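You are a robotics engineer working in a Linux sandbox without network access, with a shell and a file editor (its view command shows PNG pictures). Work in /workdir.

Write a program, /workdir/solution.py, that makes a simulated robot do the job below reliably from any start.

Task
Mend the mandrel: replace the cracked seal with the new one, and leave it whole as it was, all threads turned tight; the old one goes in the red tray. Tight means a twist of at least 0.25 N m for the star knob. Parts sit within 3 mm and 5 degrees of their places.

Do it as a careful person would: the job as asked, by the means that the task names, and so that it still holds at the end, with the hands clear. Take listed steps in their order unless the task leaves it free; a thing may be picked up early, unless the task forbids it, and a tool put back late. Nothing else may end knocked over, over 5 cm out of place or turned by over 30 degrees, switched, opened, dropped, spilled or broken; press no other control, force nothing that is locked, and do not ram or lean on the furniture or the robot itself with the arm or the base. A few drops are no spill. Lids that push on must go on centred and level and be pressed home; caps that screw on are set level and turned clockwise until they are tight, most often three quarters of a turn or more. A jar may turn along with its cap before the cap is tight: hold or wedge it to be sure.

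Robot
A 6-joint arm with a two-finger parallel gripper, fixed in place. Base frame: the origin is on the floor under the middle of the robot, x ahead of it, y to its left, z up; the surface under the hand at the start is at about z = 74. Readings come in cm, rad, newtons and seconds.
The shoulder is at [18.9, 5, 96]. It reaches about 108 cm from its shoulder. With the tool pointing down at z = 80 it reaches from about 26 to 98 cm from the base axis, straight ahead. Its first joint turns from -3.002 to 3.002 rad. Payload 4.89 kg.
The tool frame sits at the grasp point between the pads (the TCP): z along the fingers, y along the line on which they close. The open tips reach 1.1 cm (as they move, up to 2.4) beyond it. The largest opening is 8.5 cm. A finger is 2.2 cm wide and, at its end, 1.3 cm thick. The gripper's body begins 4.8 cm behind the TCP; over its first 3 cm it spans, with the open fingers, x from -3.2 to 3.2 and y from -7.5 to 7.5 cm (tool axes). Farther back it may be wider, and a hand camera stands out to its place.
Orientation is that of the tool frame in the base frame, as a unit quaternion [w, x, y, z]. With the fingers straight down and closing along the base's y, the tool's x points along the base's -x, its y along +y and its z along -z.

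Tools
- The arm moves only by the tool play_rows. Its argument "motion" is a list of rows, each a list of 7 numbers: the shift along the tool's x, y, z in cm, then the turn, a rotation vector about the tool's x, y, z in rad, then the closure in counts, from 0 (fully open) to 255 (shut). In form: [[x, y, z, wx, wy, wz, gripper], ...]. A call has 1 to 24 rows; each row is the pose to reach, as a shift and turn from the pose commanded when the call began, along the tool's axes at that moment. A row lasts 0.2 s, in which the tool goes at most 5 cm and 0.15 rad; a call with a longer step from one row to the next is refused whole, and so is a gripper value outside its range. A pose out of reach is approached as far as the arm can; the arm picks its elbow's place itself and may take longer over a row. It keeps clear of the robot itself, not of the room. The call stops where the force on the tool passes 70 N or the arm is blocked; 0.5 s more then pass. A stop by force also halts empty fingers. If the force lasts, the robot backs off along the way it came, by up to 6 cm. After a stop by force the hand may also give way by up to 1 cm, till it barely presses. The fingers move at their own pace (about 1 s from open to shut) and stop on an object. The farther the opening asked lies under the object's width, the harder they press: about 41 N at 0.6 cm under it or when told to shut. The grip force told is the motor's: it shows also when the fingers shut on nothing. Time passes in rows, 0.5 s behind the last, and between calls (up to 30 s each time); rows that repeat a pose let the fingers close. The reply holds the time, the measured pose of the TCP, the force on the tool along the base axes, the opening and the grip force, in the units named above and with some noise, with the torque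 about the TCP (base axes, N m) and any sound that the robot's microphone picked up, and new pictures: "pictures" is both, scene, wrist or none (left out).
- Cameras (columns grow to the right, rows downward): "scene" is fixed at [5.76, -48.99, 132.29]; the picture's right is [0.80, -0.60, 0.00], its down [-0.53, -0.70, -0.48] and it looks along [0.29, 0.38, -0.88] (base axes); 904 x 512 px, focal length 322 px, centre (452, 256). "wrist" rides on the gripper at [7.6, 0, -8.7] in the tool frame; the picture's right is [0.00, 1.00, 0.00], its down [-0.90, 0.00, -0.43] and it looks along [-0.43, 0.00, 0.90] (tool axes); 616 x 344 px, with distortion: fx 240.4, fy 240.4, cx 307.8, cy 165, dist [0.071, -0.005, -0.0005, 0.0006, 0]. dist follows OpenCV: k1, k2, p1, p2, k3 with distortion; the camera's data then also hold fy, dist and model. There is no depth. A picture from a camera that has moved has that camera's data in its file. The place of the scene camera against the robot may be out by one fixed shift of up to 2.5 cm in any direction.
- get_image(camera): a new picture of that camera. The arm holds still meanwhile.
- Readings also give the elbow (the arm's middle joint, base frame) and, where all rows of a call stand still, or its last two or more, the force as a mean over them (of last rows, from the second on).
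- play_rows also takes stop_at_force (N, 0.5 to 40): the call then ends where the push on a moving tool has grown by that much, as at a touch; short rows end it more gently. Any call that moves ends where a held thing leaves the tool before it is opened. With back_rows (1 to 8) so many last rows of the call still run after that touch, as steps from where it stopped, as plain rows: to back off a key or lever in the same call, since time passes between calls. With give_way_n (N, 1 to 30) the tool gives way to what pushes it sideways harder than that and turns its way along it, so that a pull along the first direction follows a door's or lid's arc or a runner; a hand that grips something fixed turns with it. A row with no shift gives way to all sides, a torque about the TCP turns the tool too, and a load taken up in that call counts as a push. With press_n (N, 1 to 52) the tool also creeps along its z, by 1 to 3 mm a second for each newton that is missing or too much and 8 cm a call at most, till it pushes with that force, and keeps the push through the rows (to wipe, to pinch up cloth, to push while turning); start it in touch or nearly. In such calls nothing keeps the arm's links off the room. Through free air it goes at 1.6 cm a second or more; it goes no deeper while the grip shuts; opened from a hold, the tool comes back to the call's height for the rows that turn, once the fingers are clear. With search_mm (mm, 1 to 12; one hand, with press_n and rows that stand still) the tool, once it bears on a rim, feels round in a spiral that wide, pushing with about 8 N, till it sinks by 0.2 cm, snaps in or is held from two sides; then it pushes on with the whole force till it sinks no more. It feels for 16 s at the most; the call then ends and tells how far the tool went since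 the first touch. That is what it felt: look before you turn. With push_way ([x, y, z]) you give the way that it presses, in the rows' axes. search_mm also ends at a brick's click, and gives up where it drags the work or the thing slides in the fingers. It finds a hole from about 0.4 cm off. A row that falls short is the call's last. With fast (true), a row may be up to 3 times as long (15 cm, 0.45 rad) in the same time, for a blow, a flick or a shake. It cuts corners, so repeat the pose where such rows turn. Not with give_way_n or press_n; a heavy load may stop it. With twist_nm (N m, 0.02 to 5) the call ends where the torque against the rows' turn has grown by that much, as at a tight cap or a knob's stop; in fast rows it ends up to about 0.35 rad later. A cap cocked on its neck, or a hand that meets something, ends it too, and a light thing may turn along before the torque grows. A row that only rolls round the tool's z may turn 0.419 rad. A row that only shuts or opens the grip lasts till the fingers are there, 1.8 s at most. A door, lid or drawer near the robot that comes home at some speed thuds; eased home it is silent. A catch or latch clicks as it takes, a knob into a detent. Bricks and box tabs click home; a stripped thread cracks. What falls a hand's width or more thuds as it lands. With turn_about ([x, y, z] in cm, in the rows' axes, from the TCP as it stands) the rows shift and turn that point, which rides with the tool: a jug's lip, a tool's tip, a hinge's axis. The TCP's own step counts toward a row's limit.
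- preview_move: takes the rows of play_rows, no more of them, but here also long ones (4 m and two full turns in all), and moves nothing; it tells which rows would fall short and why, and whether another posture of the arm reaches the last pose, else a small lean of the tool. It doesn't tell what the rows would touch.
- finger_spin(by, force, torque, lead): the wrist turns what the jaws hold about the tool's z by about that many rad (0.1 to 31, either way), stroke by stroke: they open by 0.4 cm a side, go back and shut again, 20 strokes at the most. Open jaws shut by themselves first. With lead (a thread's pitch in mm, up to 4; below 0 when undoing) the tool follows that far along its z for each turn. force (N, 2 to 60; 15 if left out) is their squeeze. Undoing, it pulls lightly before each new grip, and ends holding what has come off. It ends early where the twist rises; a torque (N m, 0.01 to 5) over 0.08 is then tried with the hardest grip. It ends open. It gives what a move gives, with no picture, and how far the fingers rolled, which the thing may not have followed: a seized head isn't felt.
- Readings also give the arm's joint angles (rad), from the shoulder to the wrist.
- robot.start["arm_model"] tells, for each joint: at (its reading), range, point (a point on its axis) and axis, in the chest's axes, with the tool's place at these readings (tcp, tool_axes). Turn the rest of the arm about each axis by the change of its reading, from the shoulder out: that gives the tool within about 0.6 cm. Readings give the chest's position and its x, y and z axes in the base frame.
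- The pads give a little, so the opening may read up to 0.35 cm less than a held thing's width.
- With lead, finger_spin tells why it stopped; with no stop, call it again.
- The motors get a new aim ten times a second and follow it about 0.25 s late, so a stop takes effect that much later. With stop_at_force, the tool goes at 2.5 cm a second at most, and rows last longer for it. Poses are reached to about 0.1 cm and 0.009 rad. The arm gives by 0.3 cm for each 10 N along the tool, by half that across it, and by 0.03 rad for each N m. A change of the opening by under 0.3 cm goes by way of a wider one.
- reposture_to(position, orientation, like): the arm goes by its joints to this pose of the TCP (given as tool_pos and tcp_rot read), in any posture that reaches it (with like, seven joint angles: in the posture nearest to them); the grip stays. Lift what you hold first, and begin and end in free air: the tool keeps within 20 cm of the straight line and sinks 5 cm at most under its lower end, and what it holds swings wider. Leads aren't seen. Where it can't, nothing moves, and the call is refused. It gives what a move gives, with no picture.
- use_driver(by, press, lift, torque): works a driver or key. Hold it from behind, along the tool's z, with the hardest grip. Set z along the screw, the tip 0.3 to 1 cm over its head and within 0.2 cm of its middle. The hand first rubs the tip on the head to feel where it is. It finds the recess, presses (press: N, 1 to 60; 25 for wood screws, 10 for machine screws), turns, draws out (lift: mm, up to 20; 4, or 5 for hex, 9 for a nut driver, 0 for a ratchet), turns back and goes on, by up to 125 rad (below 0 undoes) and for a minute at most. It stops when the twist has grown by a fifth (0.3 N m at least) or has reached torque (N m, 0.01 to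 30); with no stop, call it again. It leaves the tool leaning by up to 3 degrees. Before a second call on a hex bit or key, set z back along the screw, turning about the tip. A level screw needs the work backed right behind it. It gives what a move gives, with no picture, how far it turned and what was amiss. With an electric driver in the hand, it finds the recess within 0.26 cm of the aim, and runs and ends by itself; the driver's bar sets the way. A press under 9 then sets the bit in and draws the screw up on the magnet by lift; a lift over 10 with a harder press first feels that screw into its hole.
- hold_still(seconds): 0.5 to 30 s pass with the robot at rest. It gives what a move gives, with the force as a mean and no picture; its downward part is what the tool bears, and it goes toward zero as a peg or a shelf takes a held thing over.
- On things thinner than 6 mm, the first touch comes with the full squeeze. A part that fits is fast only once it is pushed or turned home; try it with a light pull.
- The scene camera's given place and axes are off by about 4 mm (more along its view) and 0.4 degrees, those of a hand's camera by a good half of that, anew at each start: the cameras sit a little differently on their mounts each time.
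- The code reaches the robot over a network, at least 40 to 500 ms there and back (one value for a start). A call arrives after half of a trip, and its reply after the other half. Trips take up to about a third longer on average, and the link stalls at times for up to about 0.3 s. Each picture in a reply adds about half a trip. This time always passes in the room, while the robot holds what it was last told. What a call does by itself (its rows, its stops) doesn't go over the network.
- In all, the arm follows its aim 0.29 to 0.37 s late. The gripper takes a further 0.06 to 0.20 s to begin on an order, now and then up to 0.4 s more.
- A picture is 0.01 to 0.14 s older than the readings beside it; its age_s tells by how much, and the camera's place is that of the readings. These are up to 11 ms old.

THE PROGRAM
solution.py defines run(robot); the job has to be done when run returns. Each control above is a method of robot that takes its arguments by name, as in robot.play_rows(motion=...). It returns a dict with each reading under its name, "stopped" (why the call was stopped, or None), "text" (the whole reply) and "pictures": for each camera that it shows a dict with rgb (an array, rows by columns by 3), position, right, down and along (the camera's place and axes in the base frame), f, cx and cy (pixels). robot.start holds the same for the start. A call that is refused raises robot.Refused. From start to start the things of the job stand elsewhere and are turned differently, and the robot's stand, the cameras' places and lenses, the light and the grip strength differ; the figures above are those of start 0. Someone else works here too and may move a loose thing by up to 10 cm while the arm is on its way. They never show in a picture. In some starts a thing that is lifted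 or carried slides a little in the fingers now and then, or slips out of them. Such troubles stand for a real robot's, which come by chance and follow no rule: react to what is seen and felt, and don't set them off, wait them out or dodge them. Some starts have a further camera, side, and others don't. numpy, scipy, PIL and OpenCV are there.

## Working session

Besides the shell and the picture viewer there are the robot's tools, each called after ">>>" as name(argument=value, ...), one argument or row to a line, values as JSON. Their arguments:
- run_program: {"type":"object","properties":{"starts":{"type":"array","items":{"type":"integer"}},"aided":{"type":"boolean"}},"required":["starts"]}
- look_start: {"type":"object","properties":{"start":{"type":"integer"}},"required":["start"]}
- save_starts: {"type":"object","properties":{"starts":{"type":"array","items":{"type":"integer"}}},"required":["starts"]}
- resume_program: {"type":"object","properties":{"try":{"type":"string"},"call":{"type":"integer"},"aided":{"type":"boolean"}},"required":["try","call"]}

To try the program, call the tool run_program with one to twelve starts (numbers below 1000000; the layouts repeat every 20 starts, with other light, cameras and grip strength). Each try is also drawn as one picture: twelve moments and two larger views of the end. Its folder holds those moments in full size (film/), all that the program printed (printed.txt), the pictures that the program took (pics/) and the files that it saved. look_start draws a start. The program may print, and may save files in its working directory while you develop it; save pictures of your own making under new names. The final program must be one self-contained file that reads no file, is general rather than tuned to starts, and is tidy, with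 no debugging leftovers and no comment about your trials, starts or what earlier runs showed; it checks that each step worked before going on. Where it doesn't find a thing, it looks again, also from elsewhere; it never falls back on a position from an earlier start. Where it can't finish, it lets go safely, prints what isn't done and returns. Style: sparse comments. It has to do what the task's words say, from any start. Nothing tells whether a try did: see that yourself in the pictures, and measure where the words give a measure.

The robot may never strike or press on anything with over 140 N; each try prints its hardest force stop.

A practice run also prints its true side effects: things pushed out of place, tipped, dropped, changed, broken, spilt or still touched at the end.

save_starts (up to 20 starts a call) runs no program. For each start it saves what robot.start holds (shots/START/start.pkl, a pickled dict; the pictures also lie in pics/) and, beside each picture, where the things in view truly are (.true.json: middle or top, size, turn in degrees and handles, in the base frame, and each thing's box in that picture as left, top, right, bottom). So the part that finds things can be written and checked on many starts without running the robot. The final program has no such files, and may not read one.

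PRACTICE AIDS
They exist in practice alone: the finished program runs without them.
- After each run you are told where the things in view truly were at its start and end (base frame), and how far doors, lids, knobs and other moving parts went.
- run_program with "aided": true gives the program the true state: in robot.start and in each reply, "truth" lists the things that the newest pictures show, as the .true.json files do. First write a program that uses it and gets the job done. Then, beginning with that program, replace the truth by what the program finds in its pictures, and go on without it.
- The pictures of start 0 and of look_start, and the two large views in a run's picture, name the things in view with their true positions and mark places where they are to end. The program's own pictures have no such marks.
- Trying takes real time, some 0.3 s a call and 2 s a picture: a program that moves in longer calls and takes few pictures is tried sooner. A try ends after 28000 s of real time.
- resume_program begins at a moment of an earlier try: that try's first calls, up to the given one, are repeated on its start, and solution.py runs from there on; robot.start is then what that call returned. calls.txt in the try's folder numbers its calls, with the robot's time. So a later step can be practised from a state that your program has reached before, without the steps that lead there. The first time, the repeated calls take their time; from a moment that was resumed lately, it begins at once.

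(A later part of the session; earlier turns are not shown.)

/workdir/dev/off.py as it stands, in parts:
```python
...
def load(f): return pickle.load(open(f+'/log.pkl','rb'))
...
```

```bash
cd /workdir && cat src/b_fit.py && cat src/c_hand.py
```

```text
# ---------------------------------------------------------------- poses of the parts

def cylinder_outline(eye, rays, low, high, radius, lobes=0.0, bore=0.0, rounding=0.15):
    """Signed distance of each ray from the outline of a cylinder along z."""
    rise = np.where(abs(rays[2]) < 1e-4, 1e-4, rays[2])
    spread = rays[0] ** 2 + rays[1] ** 2 + 1e-9
    ends = np.sort([(low + rounding - eye[2]) / rise, (high - rounding - eye[2]) / rise], 0)
    nearest = -(eye[0] * rays[0] + eye[1] * rays[1]) / spread

    def beyond(along, radius):
        x, y = eye[0] + along * rays[0], eye[1] + along * rays[1]
        r = np.sqrt(x * x + y * y) + 1e-6
        slope = (x * rays[0] + y * rays[1]) / r / rise
        if lobes:
            radius = radius + lobes * np.cos(6 * np.arctan2(y, x))
            slope = slope * ((along == ends[0]) | (along == ends[1]))
        return (r - radius) / np.sqrt(1 + slope * slope)

    offsets = np.linspace(-1.2, 1.2, 5) if lobes else np.zeros(1)
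    along = np.clip(nearest + offsets[:, None, None] / np.sqrt(spread), *ends)
    beside = np.hypot(eye[0] + nearest * rays[0], eye[1] + nearest * rays[1]) - radius - lobes
    outside = np.maximum(beyond(along, radius - rounding).min(0) - rounding, beside)
    if bore:
        outside = np.maximum(outside, -beyond(ends, bore + rounding).max(0) - rounding)
    return outside


def draw_seal(eye, rays, fill):
    return [fill(cylinder_outline(eye, rays, -0.9, 0.9, 2.6, bore=1.0))]


def draw_knob(eye, rays, fill):
    """The knob's black plastic, and the whole knob with its steel washer."""
    head = fill(cylinder_outline(eye, rays, 0.25, 1.75, 2.04, lobes=0.21, rounding=0.25))
    hub = fill(cylinder_outline(eye, rays, -1.5, 0.5, 1.05))
    washer = fill(cylinder_outline(eye, rays, -1.75, -1.35, 2.2, rounding=0.05))
    black = np.maximum(head, hub)
    whole = np.maximum(black, washer)
    if eye[2] < -1.75:
        bore = fill(cylinder_outline(eye, rays, -1.76, -1.74, 0.52, rounding=0))
        black = np.maximum(black * (1 - washer), bore)
    return [black, whole]


@dataclass(eq=False)
class Part:
    name: str
    materials: dict
    draw: callable
    radius: float
    height: float
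    grip_point: float
    most_lean: float

    def points(self, pose):
        """Points on the part's two end faces."""
        face = [r * self.radius * heading(a) for r in (0, 0.5, 1) for a in deg(np.arange(0, 360, 20))]
        return pose.centre + pose.rotation.apply([[*p, end * self.height / 2] for p in face for end in (-1, 1)])


NEW_SEAL = Part("new seal", {"orange": 1}, draw_seal, 2.6, 1.8, 0.0, deg(45))
OLD_SEAL = Part("cracked seal", {"brown": 1}, draw_seal, 2.6, 1.8, 0.0, deg(45))
KNOB = Part("star knob", {"dark": 1, "grey": 0.6}, draw_knob, 2.25, 3.5, 1.0, deg(70))


@dataclass
class Pose:
    centre: np.ndarray
    rotation: Rotation
    match: float = 0.0
    misfit: float = np.inf

    @property
    def axis(self):
        return self.rotation.apply(UP)

    @property
    def tilt(self):
        return np.arccos(np.clip(self.axis[2], -1, 1))

    @property
    def spin(self):
        return bearing(self.rotation.apply([1, 0, 0]))


class Outlines:
    """Fits a part's drawn outline to what some views show around a point."""

    def __init__(self, part, views, around, stud, cell=0.14, half=4.2):
        self.part, self.cell, self.patches = part, cell, []
        steps = np.arange(-half, half, cell / 2)
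        for view in views:
            sight = (around - view.position) / norm(around - view.position)
            across = np.cross(sight, view.rotation.apply([0, 1, 0]))
            across /= norm(across)
            points = around + steps[:, None, None] * np.cross(sight, across) + steps[:, None] * across
            seen = [cv2.blur(view.sample(material, points), (3, 3))[::2, ::2] for material in part.materials]
            rays = points[::2, ::2] - view.position
            rays = np.moveaxis(rays / norm(rays, axis=2, keepdims=True), 2, 0)
            clear = cylinder_outline(view.position - [*stud, 0], rays, SEAT, STUD_TOP, 0.9) > 0.1
            clear &= view.sample("unhidden", points[::2, ::2]) > 0.9
            self.patches.append((view.position, rays.astype(np.float32), seen, clear))

    def compare(self, pose, swell):
        def fill(distance):
            return 0.5 - 0.5 * np.tanh((distance - swell) / (0.7 * self.cell))

        inverse = pose.rotation.as_matrix().T.astype(np.float32)
        for position, rays, seen, clear in self.patches:
            eye = inverse @ (position - pose.centre).astype(np.float32)
            drawn = self.part.draw(eye, np.tensordot(inverse, rays, 1), fill)
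            for ours, theirs, weight in zip(drawn, seen, self.part.materials.values()):
                yield ours * clear, theirs * clear, weight

    def fit(self, start, free):
        """Free are any of the shifts x, y, z (0-2) and the turns about the part's axes (3-5)."""
        def unpack(values):
            change = np.zeros(7)
            change[[*free, 6]] = values
            return Pose(start.centre + change[:3], start.rotation * Rotation.from_rotvec(change[3:6] / 2)), change[6]

        def residuals(values):
            errors = np.concatenate([weight * cv2.GaussianBlur(drawn - seen, (0, 0), 0.8).ravel()
                                     for drawn, seen, weight in self.compare(*unpack(values))])
            # What is seen but not drawn may be a shadow or another thing, so it counts less.
            errors[errors < 0] *= 0.6
            return np.concatenate([errors, 0.1 * values, 20 * values[-1:]]) * self.cell

        def slopes(values):
            here = residuals(values)
            return np.array([residuals(values + step) - here for step in 0.02 * np.eye(len(values))]).T / 0.02

        result = least_squares(residuals, np.zeros(len(free) + 1), slopes, method="lm", max_nfev=12, ftol=1e-3)
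        pose, swell = unpack(result.x)
        pose.misfit = result.cost
        pose.match = self.overlap(pose, swell)
        return pose

    def overlap(self, pose, swell):
        """How well drawn and seen agree on and near the part, in the worst of the views."""
        sums = []
        for drawn, seen, weight in self.compare(pose, swell):
            near = cv2.dilate((drawn > 0.5).astype(np.uint8), disc(0.6 / self.cell))
            sums.append([weight * np.minimum(drawn, seen).sum(), weight * (np.maximum(drawn, seen) * near).sum()])
        shared, total = np.reshape(sums, (len(self.patches), -1, 2)).sum(1).T
        shown = total * self.cell ** 2 > 4
        return min(shared[shown] / total[shown]) if 2 * shown.sum() > len(shown) else 0.0


def fit_pose(part, views, around, stud):
    """The part's pose from several views, however it lies; level unless the views say otherwise."""
    rough = Outlines(part, views, around, stud, cell=0.35, half=5)
    if part is KNOB:
        level = [(spin, tilt, 0) for spin in (0, 30) for tilt in (0, 180)]
        tilted = [(way, tilt, 30) for way in range(0, 360, 60) for tilt in (40, 90, 140)]
    else:
        level = [(0, 0, 0)]
        tilted = [(way, tilt, 0) for way in range(0, 360, 60) for tilt in (25, 70)]

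    def best(starts, free):
        poses = [rough.fit(Pose(around, Rotation.from_euler("ZYZ", start, degrees=True)), free) for start in starts]
        poses.sort(key=lambda pose: pose.misfit)
        return [fine.fit(pose, free) for pose in poses[:2]]

    fine = Outlines(part, views, around, stud, half=5)
    flat, free = (min(best(*group), key=lambda pose: pose.misfit)
                  for group in ((level, (0, 1, 2, 5)), (tilted, range(6))))
    pose = flat if flat.misfit < 1.1 * free.misfit + 0.12 else free
    if part is not KNOB and pose.axis[2] < 0:
        pose.rotation = pose.rotation * Rotation.from_rotvec([np.pi, 0, 0])
    return pose


# ---------------------------------------------------------------- the hand

OPEN = 8.5
TRAVEL_Z = BENCH + 30
TURN_STEP = 0.13


def tool_rotation(yaw, lean=0.0):
    """Fingers down and the camera toward yaw; a lean lifts the camera's side."""
    return Rotation.from_euler("ZYX", np.stack(np.broadcast_arrays(yaw, -lean, np.pi), -1))


def measured_pose(reply):
    w, x, y, z = reply["tcp_rot"]
    return np.array(reply["tool_pos"], float), Rotation.from_quat([x, y, z, w])


def camera_pose(picture):
    axes = np.transpose([picture["right"], picture["down"], picture["along"]])
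    return np.array(picture["position"], float), Rotation.from_matrix(axes)


def hand_points(width):
    """Points on the outside of the fingers, body, camera and wrist, in the tool's axes."""
    tip = np.interp(width, [4.2, 5.2, 7.0, OPEN], [2.3, 2.1, 1.65, 1.1])
    points = [[x, side * (width / 2 + out), tip - back] for side in (-1, 1) for x in (-1.1, 0, 1.1)
              for out, back in ((0, 0), (0.65, 0), (1.3, 0), (2, 3), (3, 4.5))]
    points += [[x, y, z] for x in (-3.2, 0, 3.2) for y in np.linspace(-7.5, 7.5, 9) for z in (-4.8, -7)]
    points += [[x, y, -7] for x in (5, 7.5, 10) for y in np.linspace(-4.5, 4.5, 5)]
    points += [[*(5 * heading(a)), -z] for a in deg(np.arange(0, 360, 30)) for z in range(9, 30, 2)]
    return np.array(points)


class Hand:
    """Moves the tool and keeps track of its commanded pose, which is steadier than the readings."""

    def __init__(self, robot):
        self.robot, self.reply = robot, robot.start
        self.place, self.rotation = measured_pose(robot.start)
        self.yaw = bearing(self.rotation.apply([1, 0, 0]))
        self.lean = 0.0
        self.width = OPEN
        self.held_width = None
        self.load = np.zeros((0, 3))

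    @property
    def pose(self):
        return np.array([*self.place, self.yaw, self.lean])

    @property
    def force(self):
        return np.array(self.reply.get("mean force", self.reply["wrist_force"]))

    def points(self):
        return np.vstack([hand_points(self.held_width or self.width), self.load])

    def yaw_room(self, place):
        """The yaw at which the last joint would be mid-range over a place."""
        swing = wrap(bearing(place) - bearing(self.place))
        return self.yaw + self.reply["joint angles"][-1] + swing

    def rows(self, poses):
        shifts = self.rotation.inv().apply(poses[:, :3] - self.place)
        turns = (self.rotation.inv() * tool_rotation(poses[:, 3], poses[:, 4])).as_rotvec()
        closure = np.clip((OPEN - self.width) * 30, 0, 255)
        return np.c_[shifts, turns, np.full(len(poses), closure)].tolist()

    def reaches(self, pose):
        return "short" not in self.robot.preview_move(motion=self.rows(np.array([pose], float)))["text"]

    def play(self, poses, rows, **options):
        """One call; returns whether it ran to its end."""
        start = self.pose
        self.reply = self.robot.play_rows(motion=rows, **options)
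        place, rotation = measured_pose(self.reply)
        arrived = not self.reply["stopped"] and norm(place - poses[-1, :3]) < 1.5
        if arrived and "press_n" not in options:
            self.place, (self.yaw, self.lean) = poses[-1, :3], poses[-1, 3:]
            self.rotation = tool_rotation(self.yaw, self.lean)
        else:
            straight_down = "stop_at_force" in options and norm(poses[-1, :2] - start[:2]) < 0.01
            self.place = np.array([*start[:2], place[2]]) if straight_down else place
            self.rotation = rotation
            x = rotation.apply([1, 0, 0])
            middle = (start[3] + poses[-1, 3]) / 2
            self.yaw, self.lean = middle + wrap(bearing(x) - middle), np.arcsin(x[2])
        if self.held_width and self.reply["grip_width"] < self.held_width - 1.2:
            self.held_width, self.load = None, self.load[:0]
            raise Slipped
        return arrived

    def follow(self, waypoints, step=3.5, settle=0, pictures=None, **options):
        """Goes through poses (x, y, z, yaw, lean), at most step cm a row; False if stopped."""
        poses = [self.pose]
        for end in waypoints:
            change = end - poses[-1]
            count = int(max(norm(change[:3]) / step, norm(change[3:]) / TURN_STEP) + 0.999) or 1
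            poses.extend(np.linspace(poses[-1], end, count + 1)[1:])
        poses = np.array(poses[1:] + poses[-1:] * settle)
        calls = np.array_split(poses, (len(poses) + 22) // 23)
        for call in calls:
            if pictures and call is calls[-1]:
                options["pictures"] = pictures
            if not self.play(call, self.rows(call), **options):
                return False
        return True

    def move(self, place, yaw=None, lean=None, **options):
        pose = [*place, self.yaw if yaw is None else yaw, self.lean if lean is None else lean]
        return self.follow([np.array(pose)], **options)

    def feel_to(self, z, step=0.2, force=5):
        """Straight up or down until something touches; True if nothing did."""
        return self.move([*self.place[:2], z], step=step, stop_at_force=force)

    def roll(self, angle, rise=0.0, rate=0.39, settle=0, **options):
        """Turns about the tool's axis, clockwise from above for a positive angle."""
        shares = np.linspace(0, 1, int(abs(angle) / rate) + 2)[1:]
        shares = np.r_[shares, [1] * settle][:, None]
        rows = shares * [0, 0, -rise, 0, 0, angle, 0] + [0, 0, 0, 0, 0, 0, np.clip((OPEN - self.width) * 30, 0, 255)]
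        return self.play(self.pose + shares * [0, 0, rise, -angle, 0], rows.tolist(), **options)

    def fingers(self, width):
        self.width, self.held_width, self.load = width, None, self.load[:0]
        self.roll(0)
        return self.reply["grip_width"]

    def hold(self, points):
        """Notes that the shut fingers hold a part with these points."""
        self.held_width = self.reply["grip_width"]
        self.load = self.rotation.inv().apply(points - self.place)

    def steady(self):
        """Draws the tracked pose a little toward the readings; call it at rest in free air."""
        place, rotation = measured_pose(self.reply)
        self.place = self.place + 0.3 * (place - self.place)
        self.rotation = self.rotation * Rotation.from_rotvec(0.3 * (self.rotation.inv() * rotation).as_rotvec())


# ---------------------------------------------------------------- the bench

class Bench:
    """A map of what stands how high, and of where the mat is free."""

    def __init__(self, stud, plate_angle, front):
        self.stud, self.plate_angle, self.front = stud, plate_angle, front
        self.grid = Grid(stud, 70, 0.25)
        self.mat = np.zeros(self.grid.points.shape[:2], bool)
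        self.card = self.mat.copy()
        self.bare = []
        self.tray = None
        self.parts = {}

    def add(self, view):
        plane = self.grid.at(BENCH)
        mat, bare, white, blue = (view.sample(m, plane) > 0.5 for m in ("mat", "bare", "white", "blue"))
        self.mat |= cv2.morphologyEx(np.uint8(mat), cv2.MORPH_OPEN, disc(4)) > 0
        self.bare = [*self.bare[-3:], bare]
        for blob in self.grid.blobs(white, 60, np.inf, 0.8):
            inside = self.hull(blob)
            if blue[inside].mean() > 0.04:
                self.card |= inside
        self.tray = tray_pose(view, self.stud) or self.tray

    def hull(self, points):
        corners = (cv2.convexHull(np.float32(points)) - self.grid.corner) / self.grid.cell
        return cv2.fillConvexPoly(np.zeros(self.mat.shape, np.uint8), np.int32(corners), 1) > 0

    def box(self, centre, angle, half):
        return (abs(turned(self.grid.points - centre, -angle)) < half).all(2)

    def circle(self, centre, radius):
        return norm(self.grid.points - centre[:2], axis=2) < radius

    def heights(self, without=None):
        """The height of each cell, leaving out one part."""
        top = np.where(np.any(self.bare, 0), BENCH, BENCH + 1)
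        if without in self.parts:
            top[self.circle(self.parts[without].centre, without.radius + 0.4)] = BENCH
        if self.tray:
            top[self.box(*self.tray, TRAY_HALF)] = TRAY_RIM
            top[self.box(*self.tray, TRAY_HALF - 0.6)] = TRAY_FLOOR
        top[self.box(self.stud, self.plate_angle, PLATE_HALF)] = PLATE_TOP
        top[self.circle(self.stud, 2.3)] = SEAT
        top[self.circle(self.stud, 1.0)] = STUD_TOP
        for part, pose in self.parts.items():
            if part is not without:
                points = part.points(pose)
                top = np.maximum(top, self.hull(points[:, :2]) * points[:, 2].max())
        # The instruction card leans back from its foot.
        card = self.card & ~self.mat
        depth = sum(self.grid.read(card, self.grid.points + k * heading(self.front)) for k in range(10))
        return np.maximum(top, BENCH + 2.7 * card * depth).astype(np.float32)

    def widened(self, heights, margin):
        return cv2.dilate(heights, disc(margin / self.grid.cell))

    def resting_z(self, heights, points, pose):
        """The tool's height at which the first of its points would touch."""
        offsets = tool_rotation(*pose[3:]).apply(points)
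        return (self.grid.read(heights, offsets[:, :2] + pose[:2]) - offsets[:, 2]).max()

    def free_spots(self, near):
        """Roomy places on the mat, close by and well in from its edge, the best first."""
        def depth(cells):
            return cv2.distanceTransform(np.uint8(cells), cv2.DIST_L2, 5) * self.grid.cell

        largest = max(self.grid.blobs(self.mat, 0, np.inf), key=len)
        on_mat = self.hull(largest)
        taken = cv2.morphologyEx(np.uint8(self.heights() > BENCH), cv2.MORPH_OPEN, disc(1)) > 0
        room = depth(on_mat & ~taken)
        cost = (norm(self.grid.points - near[:2], axis=2) - 4 * np.minimum(room, 6.5)
                - np.minimum(depth(on_mat), 18) + np.maximum(norm(self.grid.points, axis=2) - 80, 0) * 3)
        cost[room < 4] = np.inf
        spots = []
        while len(spots) < 6 and np.isfinite(cost.min()):
            spots.append(self.grid.points.reshape(-1, 2)[cost.argmin()])
            cost[self.circle(spots[-1], 6)] = np.inf
        return spots
```

```bash
cd /workdir && cat src/d_job.py && cat dev/tail.py
```

```text
# ---------------------------------------------------------------- the job

TIGHT = 0.5
ATTEMPTS = 8


class Job:
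    def __init__(self, robot):
        self.robot, self.hand = robot, Hand(robot)
        position, rotation = camera_pose(robot.start["pictures"]["wrist"])
        inverse = self.hand.rotation.inv()
        self.mount = inverse.apply(position - self.hand.place), inverse * rotation
        self.gains = self.bench = None
        self.home = self.hand.yaw
        self.half_turns = 0

    # ------------------------------------------------------------ moving and looking

    def view(self):
        """The wrist picture of the last move."""
        hand, picture = self.hand, self.hand.reply["pictures"]["wrist"]
        hand.steady()
        gains = mat_gains(picture["rgb"]) if self.gains is None else self.gains
        view = View(picture, gains, hand.place + hand.rotation.apply(self.mount[0]), hand.rotation * self.mount[1])
        if self.bench:
            self.bench.add(view)
        return view

    def scene_view(self):
        picture = self.robot.get_image(camera="scene")["pictures"]["scene"]
        return View(picture, mat_gains(picture["rgb"]), *camera_pose(picture))

    def travel(self, place, yaw, lean=0.0, held=None, **options):
        """To a pose, clear of what is on the map.

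        A part is carried slowly and low, so that it does not bounce far if it slips out.
        """
        hand, end = self.hand, np.array([*place, yaw, lean])
        change = end - hand.pose
        step = 1.2 if held else 3.5
        rows = int(max(norm(change[:2]) / step, norm(change[3:]) / TURN_STEP)) + 1
        poses = np.linspace(hand.pose, end, 4 * rows + 1)
        if self.bench:
            heights = self.bench.widened(self.bench.heights(without=held), 0.8)
            points = hand.points()
            needed = np.array([self.bench.resting_z(heights, points, pose) for pose in poses]) + (1.5 if held else 2)
            apart = abs(np.subtract.outer(*[np.arange(len(poses))] * 2))
            needed = np.minimum((needed - np.maximum(apart - 2, 0) * step / 4).max(1), TRAVEL_Z)
        else:
            needed = np.full(len(poses), max(hand.place[2], place[2]))
        poses[:, 2] = needed if held else np.maximum(poses[:, 2], needed)
        poses[0, 2] = max(poses[0, 2], hand.place[2])
        end[2] = max(end[2], poses[-1, 2]) if self.bench else end[2]
        if not hand.follow([*poses[::4], end], step=step, **options):
            raise Failed("the arm was stopped on its way")

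    def look(self, spot, z, yaw):
        """A picture from over a spot, or from as near to it as the arm reaches."""
        spot = np.array(spot[:2], float)
        for _ in range(25):
            if self.hand.reaches([*spot, z + 2, self.hand.yaw, 0]):
                break
            spot -= 2 * heading(bearing(spot)) * np.sign(norm(spot) - 50)
        self.hand.width = OPEN
        self.travel([*spot, z], yaw, settle=1, pictures="wrist")
        return self.view()

    def align(self):
        """Corrects the tracked place of the hand by the plate's screws."""
        self.hand.move(self.hand.place, settle=1, pictures="wrist")
        stud, angle = self.bench.stud, self.bench.plate_angle
        pairs = match_screws(screw_heads(self.view(), stud), stud, angle, 0.7)
        if len(pairs) >= 2:
            self.hand.place[:2] -= np.mean([head - stud - turned(screw, angle) for head, screw in pairs], 0)

    # ------------------------------------------------------------ finding things

    def plate_guesses(self):
        picture = self.robot.start["pictures"]["wrist"]
        views = [View(picture, mat_gains(picture["rgb"]), *camera_pose(picture)), self.scene_view()]
        found = sorted((entry for view in views for entry in plate_candidates(view)), key=lambda entry: -entry[0])
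        yield from (centre for _, centre in found[:3])
        start = bearing(self.robot.start["tool_pos"])
        for swing in (0, -30, 30, -60, 60, -90, 90):
            spot = 62 * heading(start + deg(swing))
            found = plate_candidates(self.look(spot, TRAVEL_Z + 4, self.hand.yaw_room(spot)))
            yield from (centre for _, centre in sorted(found, key=lambda entry: -entry[0])[:2])

    def find_mandrel(self):
        hand = self.hand
        hand.move([*hand.place[:2], max(hand.place[2], TRAVEL_Z)], lean=0)
        for guess in self.plate_guesses():
            middle = hand.yaw_room(guess)
            view = self.look(guess + 4 * heading(middle), TRAVEL_Z, middle)
            plate = plate_pose(view, guess)
            if plate and self.measure_mandrel(*plate):
                return
        raise Failed("the mandrel was not found")

    def measure_mandrel(self, centre, angle):
        """Looks at the plate from round about, which also shows how the camera sits on the hand."""
        hand = self.hand
        middle = hand.yaw_room(centre)
        front = middle + wrap(angle + np.pi / 2 - middle, np.pi)
        self.home = np.clip(front, middle - deg(40), middle + deg(40))
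        views = [self.look(centre, TRAVEL_Z, self.home)]
        self.gains = mat_gains(hand.reply["pictures"]["wrist"]["rgb"])
        views += [self.look(centre, BENCH + up, self.home + deg(turn))
                  for up, turn in ((22, 55), (16, 110), (13, 0), (16, -110), (22, -55))]
        result = calibrate(views, centre, angle)
        if result is None:
            self.gains = None
            hand.move([*hand.place[:2], TRAVEL_Z], self.home)
            return False
        centre, angle, shift, twist = result
        self.mount = self.mount[0] + self.mount[1].apply(shift), self.mount[1] * twist
        self.bench = Bench(centre, angle, front)
        for view in views:
            view.position, view.rotation = view.position + view.rotation.apply(shift), view.rotation * twist
            self.bench.add(view)
        for part, z in ((OLD_SEAL, SEAT + 0.9), (KNOB, SEAT + 3.55)):
            self.bench.parts[part] = Pose(np.array([*centre, z]), Rotation.identity())
        return True

    def sightings(self, part, view):
        """Places where the view shows a patch of the part's colour and size."""
        grid = Grid(self.bench.stud, 70, 0.2)
        spots = [blob.mean(0) for material in part.materials
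                 for blob in view.blobs(material, grid, BENCH + 2.5, 4, 42, 0.9)
                 if cv2.minEnclosingCircle(blob)[1] < 4.8]
        return [spot for spot in spots if not self.bench.grid.read(self.bench.card & ~self.bench.mat, spot)]

    def overviews(self, near):
        """Views of ever more of the bench."""
        yield self.look(near, BENCH + 22, self.home)
        yield self.look(near, TRAVEL_Z, self.home + deg(60))
        yield self.scene_view()
        for aside, ahead in ((0, 12), (-25, 5), (25, 5), (-25, -12), (25, -12), (-50, 0), (50, 0)):
            spot = self.bench.stud + turned(np.array([ahead, aside]), self.bench.front)
            yield self.look(spot, TRAVEL_Z, self.hand.yaw_room(spot))

    def locate(self, part):
        """The part's pose, searched for from where it was last known."""
        known = self.bench.parts.get(part)
        near = known.centre[:2] if known else self.bench.stud
        for _ in range(2):
            tried = []
            for view in self.overviews(near):
                spots = sorted(self.sightings(part, view), key=lambda spot: norm(spot - near))
                for spot in spots[:4]:
                    if all(norm(spot - other) > 2.5 for other in tried):
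                        tried.append(spot)
                        pose = self.inspect(part, spot)
                        if pose:
                            self.bench.parts[part] = pose
                            return pose
        raise Failed(f"the {part.name} was not found")

    def inspect(self, part, spot):
        """The pose of the part near a spot, from three sides; None if it is not there."""
        for _ in range(3):
            views = [self.look(spot, BENCH + 13, self.home + deg(turn)) for turn in (-85, 85, 0)]
            seen = [[s for s in self.sightings(part, view) if norm(s - spot) < 12] for view in views]
            nearest = [min(spots, key=lambda s: norm(s - spot)) for spots in seen if spots]
            close = [s for s in nearest if norm(s - spot) < 3.5]
            pose = fit_pose(part, views, np.array([*np.mean(close or [spot], 0), BENCH + 2.5]), self.bench.stud)
            bottom = part.points(pose)[:, 2].min()
            if pose.match > (0.55 if part is KNOB else 0.72) and BENCH - 0.8 < bottom < STUD_TOP + 2:
                if bottom < BENCH + 0.35:
                    pose.centre[2] += BENCH - bottom
                return pose
            if not seen[-1] or norm(nearest[-1] - spot) < 1:
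                return None
            spot = nearest[-1]
        return None

    def locate_tray(self):
        near = self.bench.tray[0] if self.bench.tray else self.bench.stud
        for view in self.overviews(near):
            tray = tray_pose(view, self.bench.stud)
            tray = tray and tray_pose(self.look(tray[0] - 3 * heading(self.home), BENCH + 22, self.home), tray[0])
            if tray:
                self.bench.tray = tray
                return
        raise Failed("the red tray was not found")

    # ------------------------------------------------------------ picking and placing

    def grasp_poses(self, part, pose):
        """Tool poses from which to shut on the part, the most promising first."""
        bench, width = self.bench, 2 * part.radius + 1.3
        middle = self.hand.yaw_room(pose.centre)
        if deg(10) < pose.tilt < deg(170):
            yaws = bearing(pose.axis) + np.pi * np.arange(-2, 4)
        elif part is KNOB:
            yaws = pose.spin + deg(np.arange(-360, 540, 60))
        else:
            yaws = self.home + deg(np.arange(-90, 91, 15))
        yaws = yaws[(abs(yaws - middle) < deg(160)) & (abs(yaws - self.home) < deg(170))]
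        heights = [bench.widened(bench.heights(without=part), margin) for margin in (0.25, 0.75)]
        grip = pose.centre + part.grip_point * pose.axis
        bottom = part.points(pose)[:, 2].min()
        ranked = []
        for yaw in yaws:
            for lean in deg([0, -12, -24, 12, 24]):
                back = -tool_rotation(yaw, lean).apply(UP)
                z = max(grip[2] + back[2], bottom + 0.4 + 2.1 * back[2] + 1.1 * abs(np.sin(lean)))
                tool = np.array([*(grip + back * (z - grip[2]) / back[2]), yaw, lean])
                clash = sum(max(0, bench.resting_z(h, hand_points(width), tool) - z) for h in heights)
                wrong_way = part is KNOB and heading(yaw) @ pose.axis[:2] < -0.5
                ranked.append((clash + 0.25 * abs(yaw - self.home) + 20 * abs(lean) + 2 * wrong_way, tool))
        return [tool for _, tool in sorted(ranked, key=lambda entry: entry[0])]

    def pick(self, part, pose, skip):
        """Shuts the fingers on the part and lifts it; False if that did not work."""
        hand = self.hand
        reached = (tool for tool in self.grasp_poses(part, pose) if hand.reaches(tool + [0, 0, 6, 0, 0]))
        choices = list(islice(reached, skip + 1))
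        if not choices:
            raise Failed(f"the {part.name} is out of reach")
        tool = choices[-1]
        hand.width = 2 * part.radius + 1.3
        self.travel(tool[:3] + 6 * UP, *tool[3:], settle=1, pictures="wrist")
        now = Outlines(part, [self.view()], pose.centre, self.bench.stud).fit(pose, (0, 1))
        if now.match < 0.7 * pose.match or norm(now.centre - pose.centre) > 0.8:
            return False
        tool[:3] += now.centre - pose.centre
        hand.move([*tool[:2], hand.place[2]])
        if not hand.feel_to(tool[2], step=0.3):
            hand.feel_to(hand.place[2] + 0.5, force=15)
        if hand.place[2] < tool[2] + 1.4 and abs(hand.fingers(0) - 2 * part.radius) < 0.7:
            hand.hold(part.points(now))
            on_stud = norm(pose.centre[:2] - self.bench.stud) < 2.5
            rise = max(STUD_TOP + 1.5 - part.points(pose)[:, 2].min(), 1) if on_stud else 1.5
            if hand.feel_to(hand.place[2] + rise, step=0.5, force=20):
                self.bench.parts[part] = now
                return True
            hand.feel_to(tool[2])
        self.release(part)
        return False

    def release(self, part):
        hand = self.hand
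        if hand.held_width:
            self.note(part)
        hand.fingers(2 * part.radius + 1.5)
        hand.feel_to(hand.place[2] + 1.5, step=0.5, force=15)
        hand.move(hand.place + 5 * UP, step=2)

    def note(self, part):
        """Maps the part as standing under the hand."""
        centre = self.hand.place + self.hand.rotation.apply(self.hand.load).mean(0)
        self.bench.parts[part] = Pose(centre, Rotation.identity())

    def lower(self, part, floor):
        """Sets the held part down on what is under it and lets go."""
        hand = self.hand
        hand.feel_to(floor - hand.rotation.apply(hand.load)[:, 2].min() - 0.5)
        self.release(part)

    def stand_aside(self, part):
        """Sets the held part down on free mat, leaning the hand to bring it nearer upright."""
        hand, bench = self.hand, self.bench
        axis = hand.rotation.inv().apply(bench.parts[part].axis)
        lean = np.clip(np.arctan2(axis[0], -axis[2]), -np.pi, np.pi)
        if abs(lean) > deg(150):
            lean = part.most_lean
        lean = np.clip(lean - np.clip(lean, -deg(3), deg(3)) * (abs(lean) < deg(3)), deg(-30), part.most_lean)
        self.travel(hand.place, self.home, hand.lean, held=part, settle=1, pictures="wrist")
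        self.view()
        heights = bench.widened(bench.heights(without=part), 1.0)
        ranked = []
        for rank, spot in enumerate(bench.free_spots(hand.place)):
            # Leaning across the arm's plane keeps the wrist joints off the bench.
            middle = hand.yaw_room(spot)
            yaws = [self.home] if abs(lean) < deg(31) else middle + deg([-110, -90, -70, 70, 90, 110])
            for yaw in yaws:
                z = BENCH - tool_rotation(yaw, lean).apply(hand.load)[:, 2].min()
                tool = np.array([*spot, z, yaw, lean])
                clash = max(0, bench.resting_z(heights, hand_points(hand.held_width + 2), tool) - z)
                ranked.append((clash + 0.2 * rank + 0.1 * abs(yaw - self.home), tool))
        for _, tool in sorted(ranked, key=lambda entry: entry[0]):
            if hand.reaches(tool) and hand.reaches(tool + [0, 0, 8, 0, 0]):
                if abs(lean - hand.lean) > deg(5):
                    self.travel(tool[:3], tool[3], hand.lean, held=part)
                self.travel(tool[:3], *tool[3:], held=part)
                self.lower(part, BENCH)
                self.travel(hand.place, hand.yaw)
                return
        raise Failed(f"there is no free place for the {part.name}")

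    def bring(self, part, is_there, put):
        """Looks for the part, picks it up and puts it, until it is seen to be there."""
        misses = 0
        for _ in range(ATTEMPTS):
            pose = self.locate(part)
            if is_there(pose):
                return pose
            try:
                if not self.pick(part, pose, skip=misses // 2):
                    misses += 1
                elif pose.tilt > deg(6) or abs(self.hand.lean) > deg(3):
                    self.stand_aside(part)
                else:
                    put(part)
            except Slipped:
                self.after_slip(part)
        raise Failed(f"the {part.name} could not be brought to its place")

    def after_slip(self, part):
        print(f"The {part.name} slipped out of the fingers; looking for it.")
        self.bench.parts[part] = Pose(np.array([*self.hand.place[:2], BENCH + 2]), Rotation.identity())
        self.hand.move(self.hand.place + 6 * UP, step=2)
        self.travel(self.hand.place, self.hand.yaw)

    def put_in_tray(self, part):
        hand = self.hand
        for _ in range(4):
            centre, angle = self.bench.tray
            yaw = self.home + wrap(angle + np.pi / 2 - self.home, np.pi)
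            self.travel([*centre, TRAY_RIM + 1.5 + part.height + 1], yaw, held=part, settle=1, pictures="wrist")
            floor = Grid(centre, 4, 0.25).at(TRAY_FLOOR)
            view = self.view()
            if view.sample("mat", floor).mean() < 0.02 and view.sample("red", floor).mean() > 0.2:
                return self.lower(part, TRAY_FLOOR)
            hand.move([*hand.place[:2], BENCH + 20], step=2, settle=1, pictures="wrist")
            self.view()
        self.stand_aside(part)
        self.locate_tray()

    def put_on_stud(self, part):
        """Lowers the held part over the stud, feeling for the way in if it stops high."""
        hand, stud = self.hand, self.bench.stud
        below = -hand.rotation.apply(hand.load)[:, 2].min()
        seated = (STUD_TOP - 0.75 if part is KNOB else SEAT) + below
        self.travel([*stud, STUD_TOP + 1.5 + below], self.home, held=part)
        self.align()
        hand.move([*stud, hand.place[2]], settle=1)
        hand.feel_to(seated - 1)
        found = hand.place[2] < seated + 0.15
        if not found:
            still = np.array([hand.pose] * 3)
            found = not hand.play(still, hand.rows(still), press_n=8, search_mm=6)
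            found &= hand.place[2] < STUD_TOP + below + (0.7 if part is KNOB else -0.5)
            hand.move(hand.place + 0.15 * UP)
        if found:
            self.release(part)
        else:
            hand.feel_to(STUD_TOP + 2 + below, step=0.5, force=20)
            self.stand_aside(part)

    # ------------------------------------------------------------ the knob's thread

    def straddle(self, pose, turn):
        """Brings the open fingers down beside the flats of the knob on the stud."""
        hand, stud = self.hand, self.bench.stud
        middle = hand.yaw_room(stud)
        wanted = np.clip(self.home, middle - deg(25), middle + deg(25))
        yaw = wanted + wrap(pose.spin - wanted, deg(60)) + turn
        z = pose.centre[2] + KNOB.height / 2
        hand.width = 2 * KNOB.radius + 1.3
        self.travel([*stud, z + 5], yaw)
        self.align()
        hand.move([*stud, hand.place[2]])
        if not hand.feel_to(z, step=0.4, force=8):
            raise Failed("the fingers did not get round the star knob")

    def grip_knob(self):
        if abs(self.hand.fingers(0) - 2 * KNOB.radius) > 0.8:
            raise Failed("the fingers lost the star knob")

    def unscrew(self, pose):
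        """Half turns under a light pull, until the knob comes away; returns their number."""
        hand, pull = self.hand, 0.25
        self.straddle(pose, -np.pi / 2)
        for count in range(1, 40):
            self.grip_knob()
            hand.roll(-np.pi, rise=PITCH / 2 + pull, settle=2)
            z = hand.place[2]
            if hand.force[2] > -3.5:
                hand.hold(KNOB.points(Pose(hand.place - KNOB.height / 2 * UP, Rotation.identity())))
                self.half_turns = count
                if hand.feel_to(z + 0.8, step=0.1, force=7):
                    hand.feel_to(STUD_TOP + 1.5 + KNOB.height, step=0.5, force=20)
                    return
                hand.move([*hand.place[:2], z])
            hand.fingers(2 * KNOB.radius + 1.2)
            hand.roll(np.pi, rise=-pull)
        raise Failed("the star knob did not come off")

    def screw_on(self, pose):
        """Half turns until the knob is tight; returns how many it took, or None."""
        hand = self.hand
        self.straddle(pose, np.pi / 2)
        start = hand.yaw
        for count in range(1, self.half_turns + 9):
            self.grip_knob()
            free = hand.roll(np.pi, rise=-PITCH / 2, rate=0.135, twist_nm=0.3)
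            if not free and self.tighten():
                return count
            hand.fingers(2 * KNOB.radius + 1.2)
            back = deg(60) * np.floor((start - hand.yaw) / deg(60) + 0.2)
            hand.roll(-back)
        return None

    def tighten(self):
        """Small turns until the twist holds well above the limit."""
        twists = [0.0]
        for _ in range(14):
            self.hand.roll(0.035, settle=2)
            twists.append(self.hand.reply["ft_torque"][2])
            if min(twists[-2:]) >= TIGHT:
                return True
        return False

    # ------------------------------------------------------------ the steps

    def on_stud(self, pose, lowest, highest):
        centred = norm(pose.centre[:2] - self.bench.stud) < 0.35
        return centred and pose.tilt < deg(8) and lowest < pose.centre[2] < highest

    def knob_on_stud(self, pose):
        return self.on_stud(pose, SEAT + 3, STUD_TOP + 1.5)

    def in_tray(self, pose):
        self.locate_tray()
        centre, angle = self.bench.tray
        inside = (abs(turned(pose.centre[:2] - centre, -angle)) < TRAY_HALF - 1.5).all()
        return inside and pose.centre[2] < TRAY_FLOOR + 2

    def take_knob_off(self):
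        pose = self.locate(KNOB)
        if not self.knob_on_stud(pose):
            raise Failed("the star knob is not on the mandrel")
        try:
            self.unscrew(pose)
            self.stand_aside(KNOB)
        except Slipped:
            self.after_slip(KNOB)
        self.bring(KNOB, lambda pose: norm(pose.centre[:2] - self.bench.stud) > 8.5 and pose.tilt < deg(6),
                   self.stand_aside)

    def discard_old_seal(self):
        self.bring(OLD_SEAL, self.in_tray, self.put_in_tray)

    def fit_new_seal(self):
        self.bring(NEW_SEAL, lambda pose: self.on_stud(pose, SEAT, SEAT + 1.5), self.put_on_stud)

    def put_knob_back(self):
        for _ in range(3):
            count = self.screw_on(self.bring(KNOB, self.knob_on_stud, self.put_on_stud))
            self.release(KNOB)
            if count and count >= self.half_turns - 3:
                return
            needed = self.half_turns
            self.take_knob_off()
            self.half_turns = needed
        raise Failed("the star knob would not screw home")

    def let_go(self):
        """Sets down what is held and takes the hand clear."""
        hand = self.hand
        try:
            if hand.held_width:
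                hand.feel_to(BENCH + 1)
        except Slipped:
            pass
        hand.fingers(max(hand.reply["grip_width"], 6.8))
        hand.move([*hand.place[:2], max(hand.place[2], BENCH + 24)], step=2)


def run(robot):
    job = Job(robot)
    steps = [
        ("find the mandrel", job.find_mandrel),
        ("take the star knob off", job.take_knob_off),
        ("put the cracked seal in the red tray", job.discard_old_seal),
        ("fit the new seal", job.fit_new_seal),
        ("screw the star knob on tight", job.put_knob_back),
        ("check that the cracked seal is still in the tray", job.discard_old_seal),
    ]
    for i, (_, step) in enumerate(steps):
        try:
            step()
        except (Failed, robot.Refused) as error:
            print(f"Stopped: {error}. Not done: {'; '.join(name for name, _ in steps[i:])}.")
            break
    job.let_go()


# ======== development logging
import pickle, time, traceback, sys
np.set_printoptions(precision=2, suppress=True, linewidth=200)
LOG = open('log.txt', 'w'); REC = []; STATE = {'n': 0, 'truth': {}}
def say(*a): print(*a, file=LOG, flush=True)
class Proxy:
    def __init__(s, r): s.r = r; s.start = r.start; s.Refused = r.Refused
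    def __getattr__(s, name):
        def call(**kw):
            r = getattr(s.r, name)(**kw); STATE['n'] += 1
            for x in r.get('truth', []): STATE['truth'][x['name']] = x
            who = [f.name for f in traceback.extract_stack()[:-1] if f.name not in ('w', 'play', 'follow', 'run', '_run', '<module>')][-3:]
            if name == 'play_rows':
                extra = [l[:70] for l in r['text'].split('\n') if not l.startswith(('chest', 'elbow', 'joint', 'time', 'tool', 'tcp', 'wrist', 'mean', 'ft_', 'grip'))]
                x = measured_pose(r)[1].apply([1, 0, 0])
                say(STATE['n'], '.'.join(who), 't', r['time_s'], 'p', r['tool_pos'], 'yaw %.0f lean %.0f' % (np.degrees(bearing(x)), np.degrees(np.arcsin(x[2]))), 'F', r.get('mean force', r['wrist_force']), 'Mz', r['ft_torque'][2], 'w', r['grip_width'], *extra)
            elif name == 'preview_move' and 'short' in r['text']: say(STATE['n'], who, r['text'][:110])
            return r
        return call
def show(x):
    if isinstance(x, Pose): return 'Pose %s tilt %.0f spin %.0f match %.2f misfit %.2f' % (x.centre, np.degrees(x.tilt), np.degrees(x.spin), x.match, x.misfit)
    if isinstance(x, Part):
        t = STATE['truth'].get(x.name); return x.name + (' <%s tilt %s yaw %s>' % (t['centre'], t['tilt'], t['yaw']) if t else '')
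    if isinstance(x, (list, tuple)): return '[' + ', '.join(map(show, x[:4])) + ']'
    if isinstance(x, (np.ndarray, bool, int, float, np.bool_, type(None))): return str(x)
    return '.'
def trace(owner, name):
    f = getattr(owner, name) if isinstance(owner, type) else owner[name]
    def w(*a, **k):
        t0 = time.process_time(); r = f(*a, **k)
        say('  #', name, *[show(x) for x in a if show(x) != '.' and show(x)[:2] != '[.'], '->', show(r), 'cpu %.1f' % (time.process_time() - t0)); return r
    setattr(owner, name, w) if isinstance(owner, type) else owner.__setitem__(name, w)
for n in ('fit_pose', 'plate_pose', 'calibrate'): trace(globals(), n)
for n in ('inspect', 'pick', 'stand_aside', 'put_on_stud', 'put_in_tray', 'unscrew', 'screw_on', 'in_tray', 'after_slip'): trace(Job, n)
trace(Bench, 'free_spots')
_view = Job.view
def view(self):
    v = _view(self)
    REC.append(dict(n=STATE['n'], who=[f.name for f in traceback.extract_stack()[-6:-1]], picture=self.hand.reply['pictures']['wrist'], gains=self.gains, position=v.position, rotation=v.rotation.as_matrix(), truth=self.hand.reply.get('truth'), stud=self.bench and self.bench.stud))
    return v
Job.view = view
_fit = Outlines.fit
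def fit(self, start, free):
    p = _fit(self, start, free)
    if len(self.patches) == 1: say('  # hover', show(self.part), show(p), 'moved', p.centre - start.centre)
    return p
Outlines.fit = fit
_run = run
def run(robot):
    try: _run(Proxy(robot))
    finally: pickle.dump(REC, open('views.pkl', 'wb'))
```

```bash
cd /workdir && ls runs/013_start3 runs/013_start3/film && cat runs/013_start3/printed.txt | head -20; python3 - <<'E'
import json
for x in json.load(open('shots/3/pics/000_scene.true.json')) if True else []:
    print(x if not isinstance(x,dict) else {k:v for k,v in x.items() if k!='box'})
E
sed -n '/^16[0-7] /p' runs/013_start3/log.txt | cut -c1-330
```

```text
runs/013_start3:
calls.txt
film
film.png
log.txt
pics
printed.txt
solution.py
views.pkl

runs/013_start3/film:
00_0s.png
01_36s.png
02_82s.png
03_122s.png
04_177s.png
05_221s.png
06_322s.png
07_413s.png
08_574s.png
09_793s.png
10_881s.png
11_986s.png
The star knob slipped out of the fingers; looking for it.
time_s
things
162 bring.stand_aside.travel t 436.8 p [65.45, -46.08, 78.87] yaw 20 lean -0 F [-0.2, -0.8, -0.1] Mz 0.02 w 4.15
163 bring.stand_aside.travel t 440.4 p [65.45, -46.06, 79.37] yaw 21 lean 70 F [0.4, 0.1, -0.8] Mz -0.01 w 4.15
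164 lower.feel_to.move t 443.6 p [65.42, -46.22, 77.93] yaw 23 lean 70 F [-0.6, 1.0, -1.4] Mz 0.03 w 4.15 the forearm leant on something, up to 52 N hardest press of base, trunk or arm so far: 48 N
165 release.fingers.roll t 445.2 p [65.46, -46.17, 77.73] yaw 23 lean 70 F [-0.01, 0.0, -0.25] Mz 0.05 w 6.05 the forearm leant on something, up to 56 N hardest press of base, trunk or arm so far: 54 N
166 release.feel_to.move t 446.8 p [65.42, -46.02, 78.77] yaw 21 lean 70 F [-0.6, 0.2, -0.5] Mz 0.02 w 6.05 the forearm leant on something, up to 56 N hardest press of base, trunk or arm so far: 56 N
167 lower.release.move t 448.4 p [65.49, -46.06, 83.78] yaw 21 lean 70 F [0.1, 0.9, -0.2] Mz 0.0 w 6.05 hardest press of base, trunk or arm so far: 56 N
```

```bash
cd /workdir && ls dev shots/3 shots/3/pics; cat dev/off.py; cat dev/t1.py; cat dev/t2.py
```

```text
dev:
a.png
aided.py
b.png
base.py
build.sh
c.png
campose.py
crop.py
d.png
e1.py
e2.py
e3.py
e4.py
e5.py
e6.py
e7.py
ev.py
geo.py
geo2.py
lg.py
lib.py
m.png
mont.py
off.py
sel.py
sheet.py
sheet0.png
sheet1.png
sheet2.png
sheet3.png
sheet4.png
stat.py
t1.py
t2.py
t3.py
tail.py
z.png
zoom.py

shots/3:
pics
start.pkl

shots/3/pics:
000_scene.json
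000_scene.png
000_scene.true.json
000_wrist.json
000_wrist.png
000_wrist.true.json
import pickle,sys,glob,json,time
for f in sorted(glob.glob('/workdir/src/[ab]_*.py')): exec(open(f).read())
np.set_printoptions(precision=2,suppress=True,linewidth=200)
def picview(p,g=None):
    g=mat_gains(p['rgb']) if g is None else g
    M=np.array([p['right'],p['down'],p['along']]).T
    return View(p,g,p['position'],Rotation.from_matrix(M))
def paint(v):
    C=dict(mat=(60,130,60),grey=(150,150,150),white=(255,255,255),blue=(255,80,0),red=(0,0,200),brown=(0,255,255),orange=(0,140,255),dark=(255,0,255))
    im=np.zeros(v.masks['mat'].shape+(3,),np.float32)
    for k,c in C.items():
        a=v.masks[k][...,None]; im=im*(1-a)+a*np.array(c)
    return im.astype(np.uint8)
def sheet(ims,cols,out,sc=1):
    ims=[cv2.resize(i,None,fx=sc,fy=sc,interpolation=cv2.INTER_AREA if sc<1 else cv2.INTER_CUBIC) for i in ims]
    while len(ims)%cols: ims.append(np.zeros_like(ims[0]))
    cv2.imwrite(out,np.vstack([np.hstack(ims[i:i+cols]) for i in range(0,len(ims),cols)]))
def load(f): return pickle.load(open(f+'/log.pkl','rb'))
def pics(L,name): return [r for n,r in L if n==name and 'wrist' in r.get('pictures',{})]
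def truth(r,name):
    t=[x for x in r['truth'] if x['name']==name]; return t[0] if t else None
exec(open('dev/off.py').read())
ims=[]
for s in range(20):
    r=pickle.load(open(f'shots/{s}/start.pkl','rb'))
    t={x['name']:x for x in json.load(open(f'shots/{s}/pics/000_scene.true.json'))['things']}
    k=np.array(t['star knob']['centre'][:2]); t0=time.time()
    for c in ('scene','wrist'):
        v=picview(r['pictures'][c])
        print(s,c,MAT_COLOUR/mat_gains(r['pictures'][c]['rgb']),[(round(float(a),2),b-k) for a,b in plate_candidates(v)],round(time.time()-t0,2))
ims=[]
for s in (0,1,3,7,8,13,15,19):
    L=load(f'runs/012_start{s}'); g=mat_gains(pics(L,'survey')[0]['pictures']['wrist']['rgb'])
    for n,i in (('after new seal',0),('v star knob',3)):
        R=pics(L,n); ims.append(paint(picview(R[i]['pictures']['wrist'],g)))
sheet(ims,4,'dev/m.png',0.72)
exec(open('dev/off.py').read())
ims=[]; rng=np.random.default_rng(0)
MP=np.array([7.56,0,-8.8]); MR=Rotation.from_matrix(np.array([[0,1,0],[-0.9027,0,-0.4303],[-0.4303,0,0.9027]]).T)
def cv(r,g,mp=MP,mr=MR):
    q=r['tcp_rot']; C=Rotation.from_matrix(r['cr']); T=C*Rotation.from_rotvec(0.3*(C.inv()*Rotation.from_quat(q[1:]+q[:1])).as_rotvec())
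    return View(r['pictures']['wrist'],g,0.7*r['cp']+0.3*np.array(r['tool_pos'])+T.apply(mp),T*mr)
def overlay(part,views,pose,k):
    o=Outlines(part,views,pose.centre,k,0.07); out=[]
    for i,(d,s,w) in enumerate(o.compare(pose,0)):
        if w==1: out.append((np.dstack([s,s*0.5+d*0.5,d])*255).astype(np.uint8))
    return np.hstack(out)
def setup(f):
    L=load(f); r=pics(L,'survey')[0]; g=mat_gains(r['pictures']['wrist']['rgb']); k=np.array(truth(r,'star knob')['centre'][:2])
    V=[cv(x,g) for x in [r]+pics(L,'calib')]
    c,a=plate_pose(V[0],k+1); c2,a2,sh,tw=calibrate(V,c,a)
    tr=tray_pose(V[0],k); t=truth(r,'tray')
    print(f,'plate',c-k,c2-k,round(a2,3),sh,tw.as_rotvec()*100,'tray',None if tr is None else (tr[0]-t['centre'][:2],round(np.degrees(wrap(tr[1]-deg(t['yaw']),np.pi)))))
    return L,g,k,MP+MR.apply(sh),MR*tw
if __name__=='__main__':
  for s in (0,1,3,4,7,8,12,13,15,16,18,19):
    L,g,k,mp,mr=setup(f'runs/012_start{s}')
    for part in (KNOB,OLD_SEAL,NEW_SEAL):
        R=pics(L,'v '+part.name)[1:]
        if not R: ims.append(np.zeros((120,360,3),np.uint8)); continue
        V=[cv(r,g,mp,mr) for r in R]; t=truth(R[-1],part.name); c=np.array(t['centre']); t0=time.time()
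        p=fit_pose(part,V,np.array([*(c[:2]+rng.normal(0,0.6,2)),76.5]),k)
        print('   ',part.name,p.centre-c,'tilt',round(np.degrees(p.tilt)),t['tilt'],'match %.2f misfit %.2f t %.1f'%(p.match,p.misfit,time.time()-t0))
        ims.append(overlay(part,V,p,k)[:120,:360])
  sheet(ims,3,'dev/m.png',1.1)
```

View /workdir/runs/013_start3/film/07_413s.png

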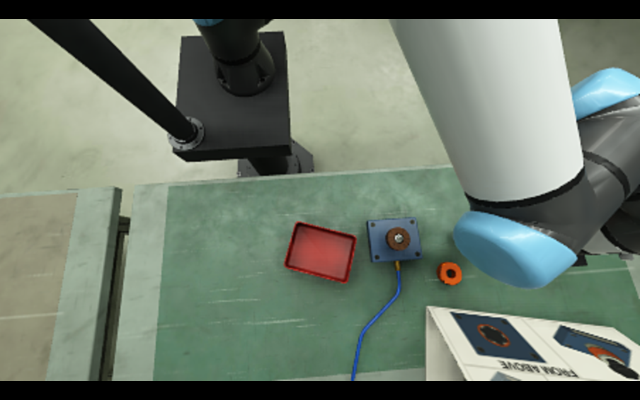

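```bash
cd /workdir && python3 - <<'E'
import json
for x in json.load(open('shots/3/pics/000_scene.true.json'))['things']:
    print({k:v for k,v in x.items() if k!='box'})
E
head -c 1500 runs/013_start3/calls.txt; grep -n "free_spots" runs/013_start3/log.txt | cut -c1-220
```

```text
{'name': 'new seal', 'centre': [52.0, -54.8, 74.9], 'size': [5.2, 5.2, 1.8], 'yaw': 129.0, 'tilt': 0, 'foot_top_z': [74.0, 75.8]}
{'name': 'star knob', 'centre': [40.0, -46.0, 80.9], 'size': [4.4, 4.5, 3.5], 'yaw': -180.0, 'tilt': 0, 'foot_top_z': [79.2, 82.7]}
{'name': 'cracked seal', 'centre': [40.0, -46.0, 78.3], 'size': [5.2, 5.2, 1.8], 'yaw': -180.0, 'tilt': 0, 'foot_top_z': [77.4, 79.2]}
{'name': 'red tray', 'top': [22.2, -47.5, 74.4], 'size': [14.4, 10.4], 'yaw': 162.0}
{'name': 'tray', 'centre': [22.2, -47.5, 75.7], 'size': [15.0, 11.0, 3.5], 'yaw': 162.0, 'tilt': 0, 'foot_top_z': [74.0, 77.5]}
1 1.2 s play_rows
2 2.2 s get_image
3 4.8 s preview_move
4 8.3 s play_rows
5 9.0 s preview_move
6 11.1 s play_rows
7 11.7 s preview_move
8 15.3 s play_rows
9 15.8 s preview_move
10 19.2 s play_rows
11 20.0 s preview_move
12 24.5 s play_rows
13 25.3 s preview_move
14 29.9 s play_rows
15 30.5 s preview_move
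16 33.9 s play_rows
17 35.9 s preview_move
18 39.2 s play_rows
19 40.0 s preview_move
20 44.1 s play_rows
21 44.8 s preview_move
22 48.6 s play_rows
23 52.2 s play_rows
24 52.8 s preview_move
25 57.0 s play_rows
26 75.2 s play_rows
27 76.6 s play_rows
28 78.2 s play_rows
29 81.8 s play_rows
30 84.2 s play_rows
31 87.4 s play_rows
32 88.8 s play_rows
33 90.0 s play_rows
34 92.4 s play_rows
35 95.2 s play_rows
36 97.6 s play_rows
37 100.8 s play_rows
38 103.6 s play_rows
39 106.4 s play_rows
40 108.8 s play_rows
41 112.0 s play_rows
42 113.8 s play_rows
43 115.0 s play_rows
44 116.8 s play_rows
45 119.6 s play_rows
46 122.0 s play_rows
47 125.2 s play_rows
48 127.2 s play_rows
49 130.0 s play_rows
50 132.4 s play_rows
51 135.6 s play_rows
52 137.6 s play_rows
53 140.4 s play_rows
54 142.2 s play_rows
55 145.3 s play_rows
56 147.4 s play_rows
57 150.1 s play_rows
58 152.4 s play_rows
59 155.6 s play_rows
60 158.0 s play_rows
61 160.8 s play_rows
62 162.6 s play_rows
63 165.8 s play_rows
64 168.2 s play_rows
65 171.0 s play_rows
66 173.4 s play_rows
67 176.6 s play_rows
68 178.6 s play_rows
69 181.4 s play_rows
70 183.8 s play_rows
71 187.0 s play_rows
72 189.0 s play_rows
73 1982:  # free_spots [ 40.   -46.03  85.81] -> [[ 52.49 -45.79], [ 33.49 -56.29], [ 44.74 -56.04], [ 58.24 -47.54]] cpu 0.3
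102:  # free_spots [ 58.9  -42.68  78.  ] -> [[ 60.74 -51.29], [ 67.49 -43.04], [ 51.74 -46.54], [ 51.49 -37.79]] cpu 0.3
126:  # free_spots [ 64.37 -49.76  77.97] -> [[ 55.99 -46.79], [ 60.24 -42.04], [ 67.99 -41.79], [ 58.99 -54.04]] cpu 0.2
150:  # free_spots [ 56.18 -46.93  78.86] -> [[ 65.49 -46.04], [ 59.49 -53.54], [ 50.49 -47.04], [ 51.99 -39.04]] cpu 0.3
```

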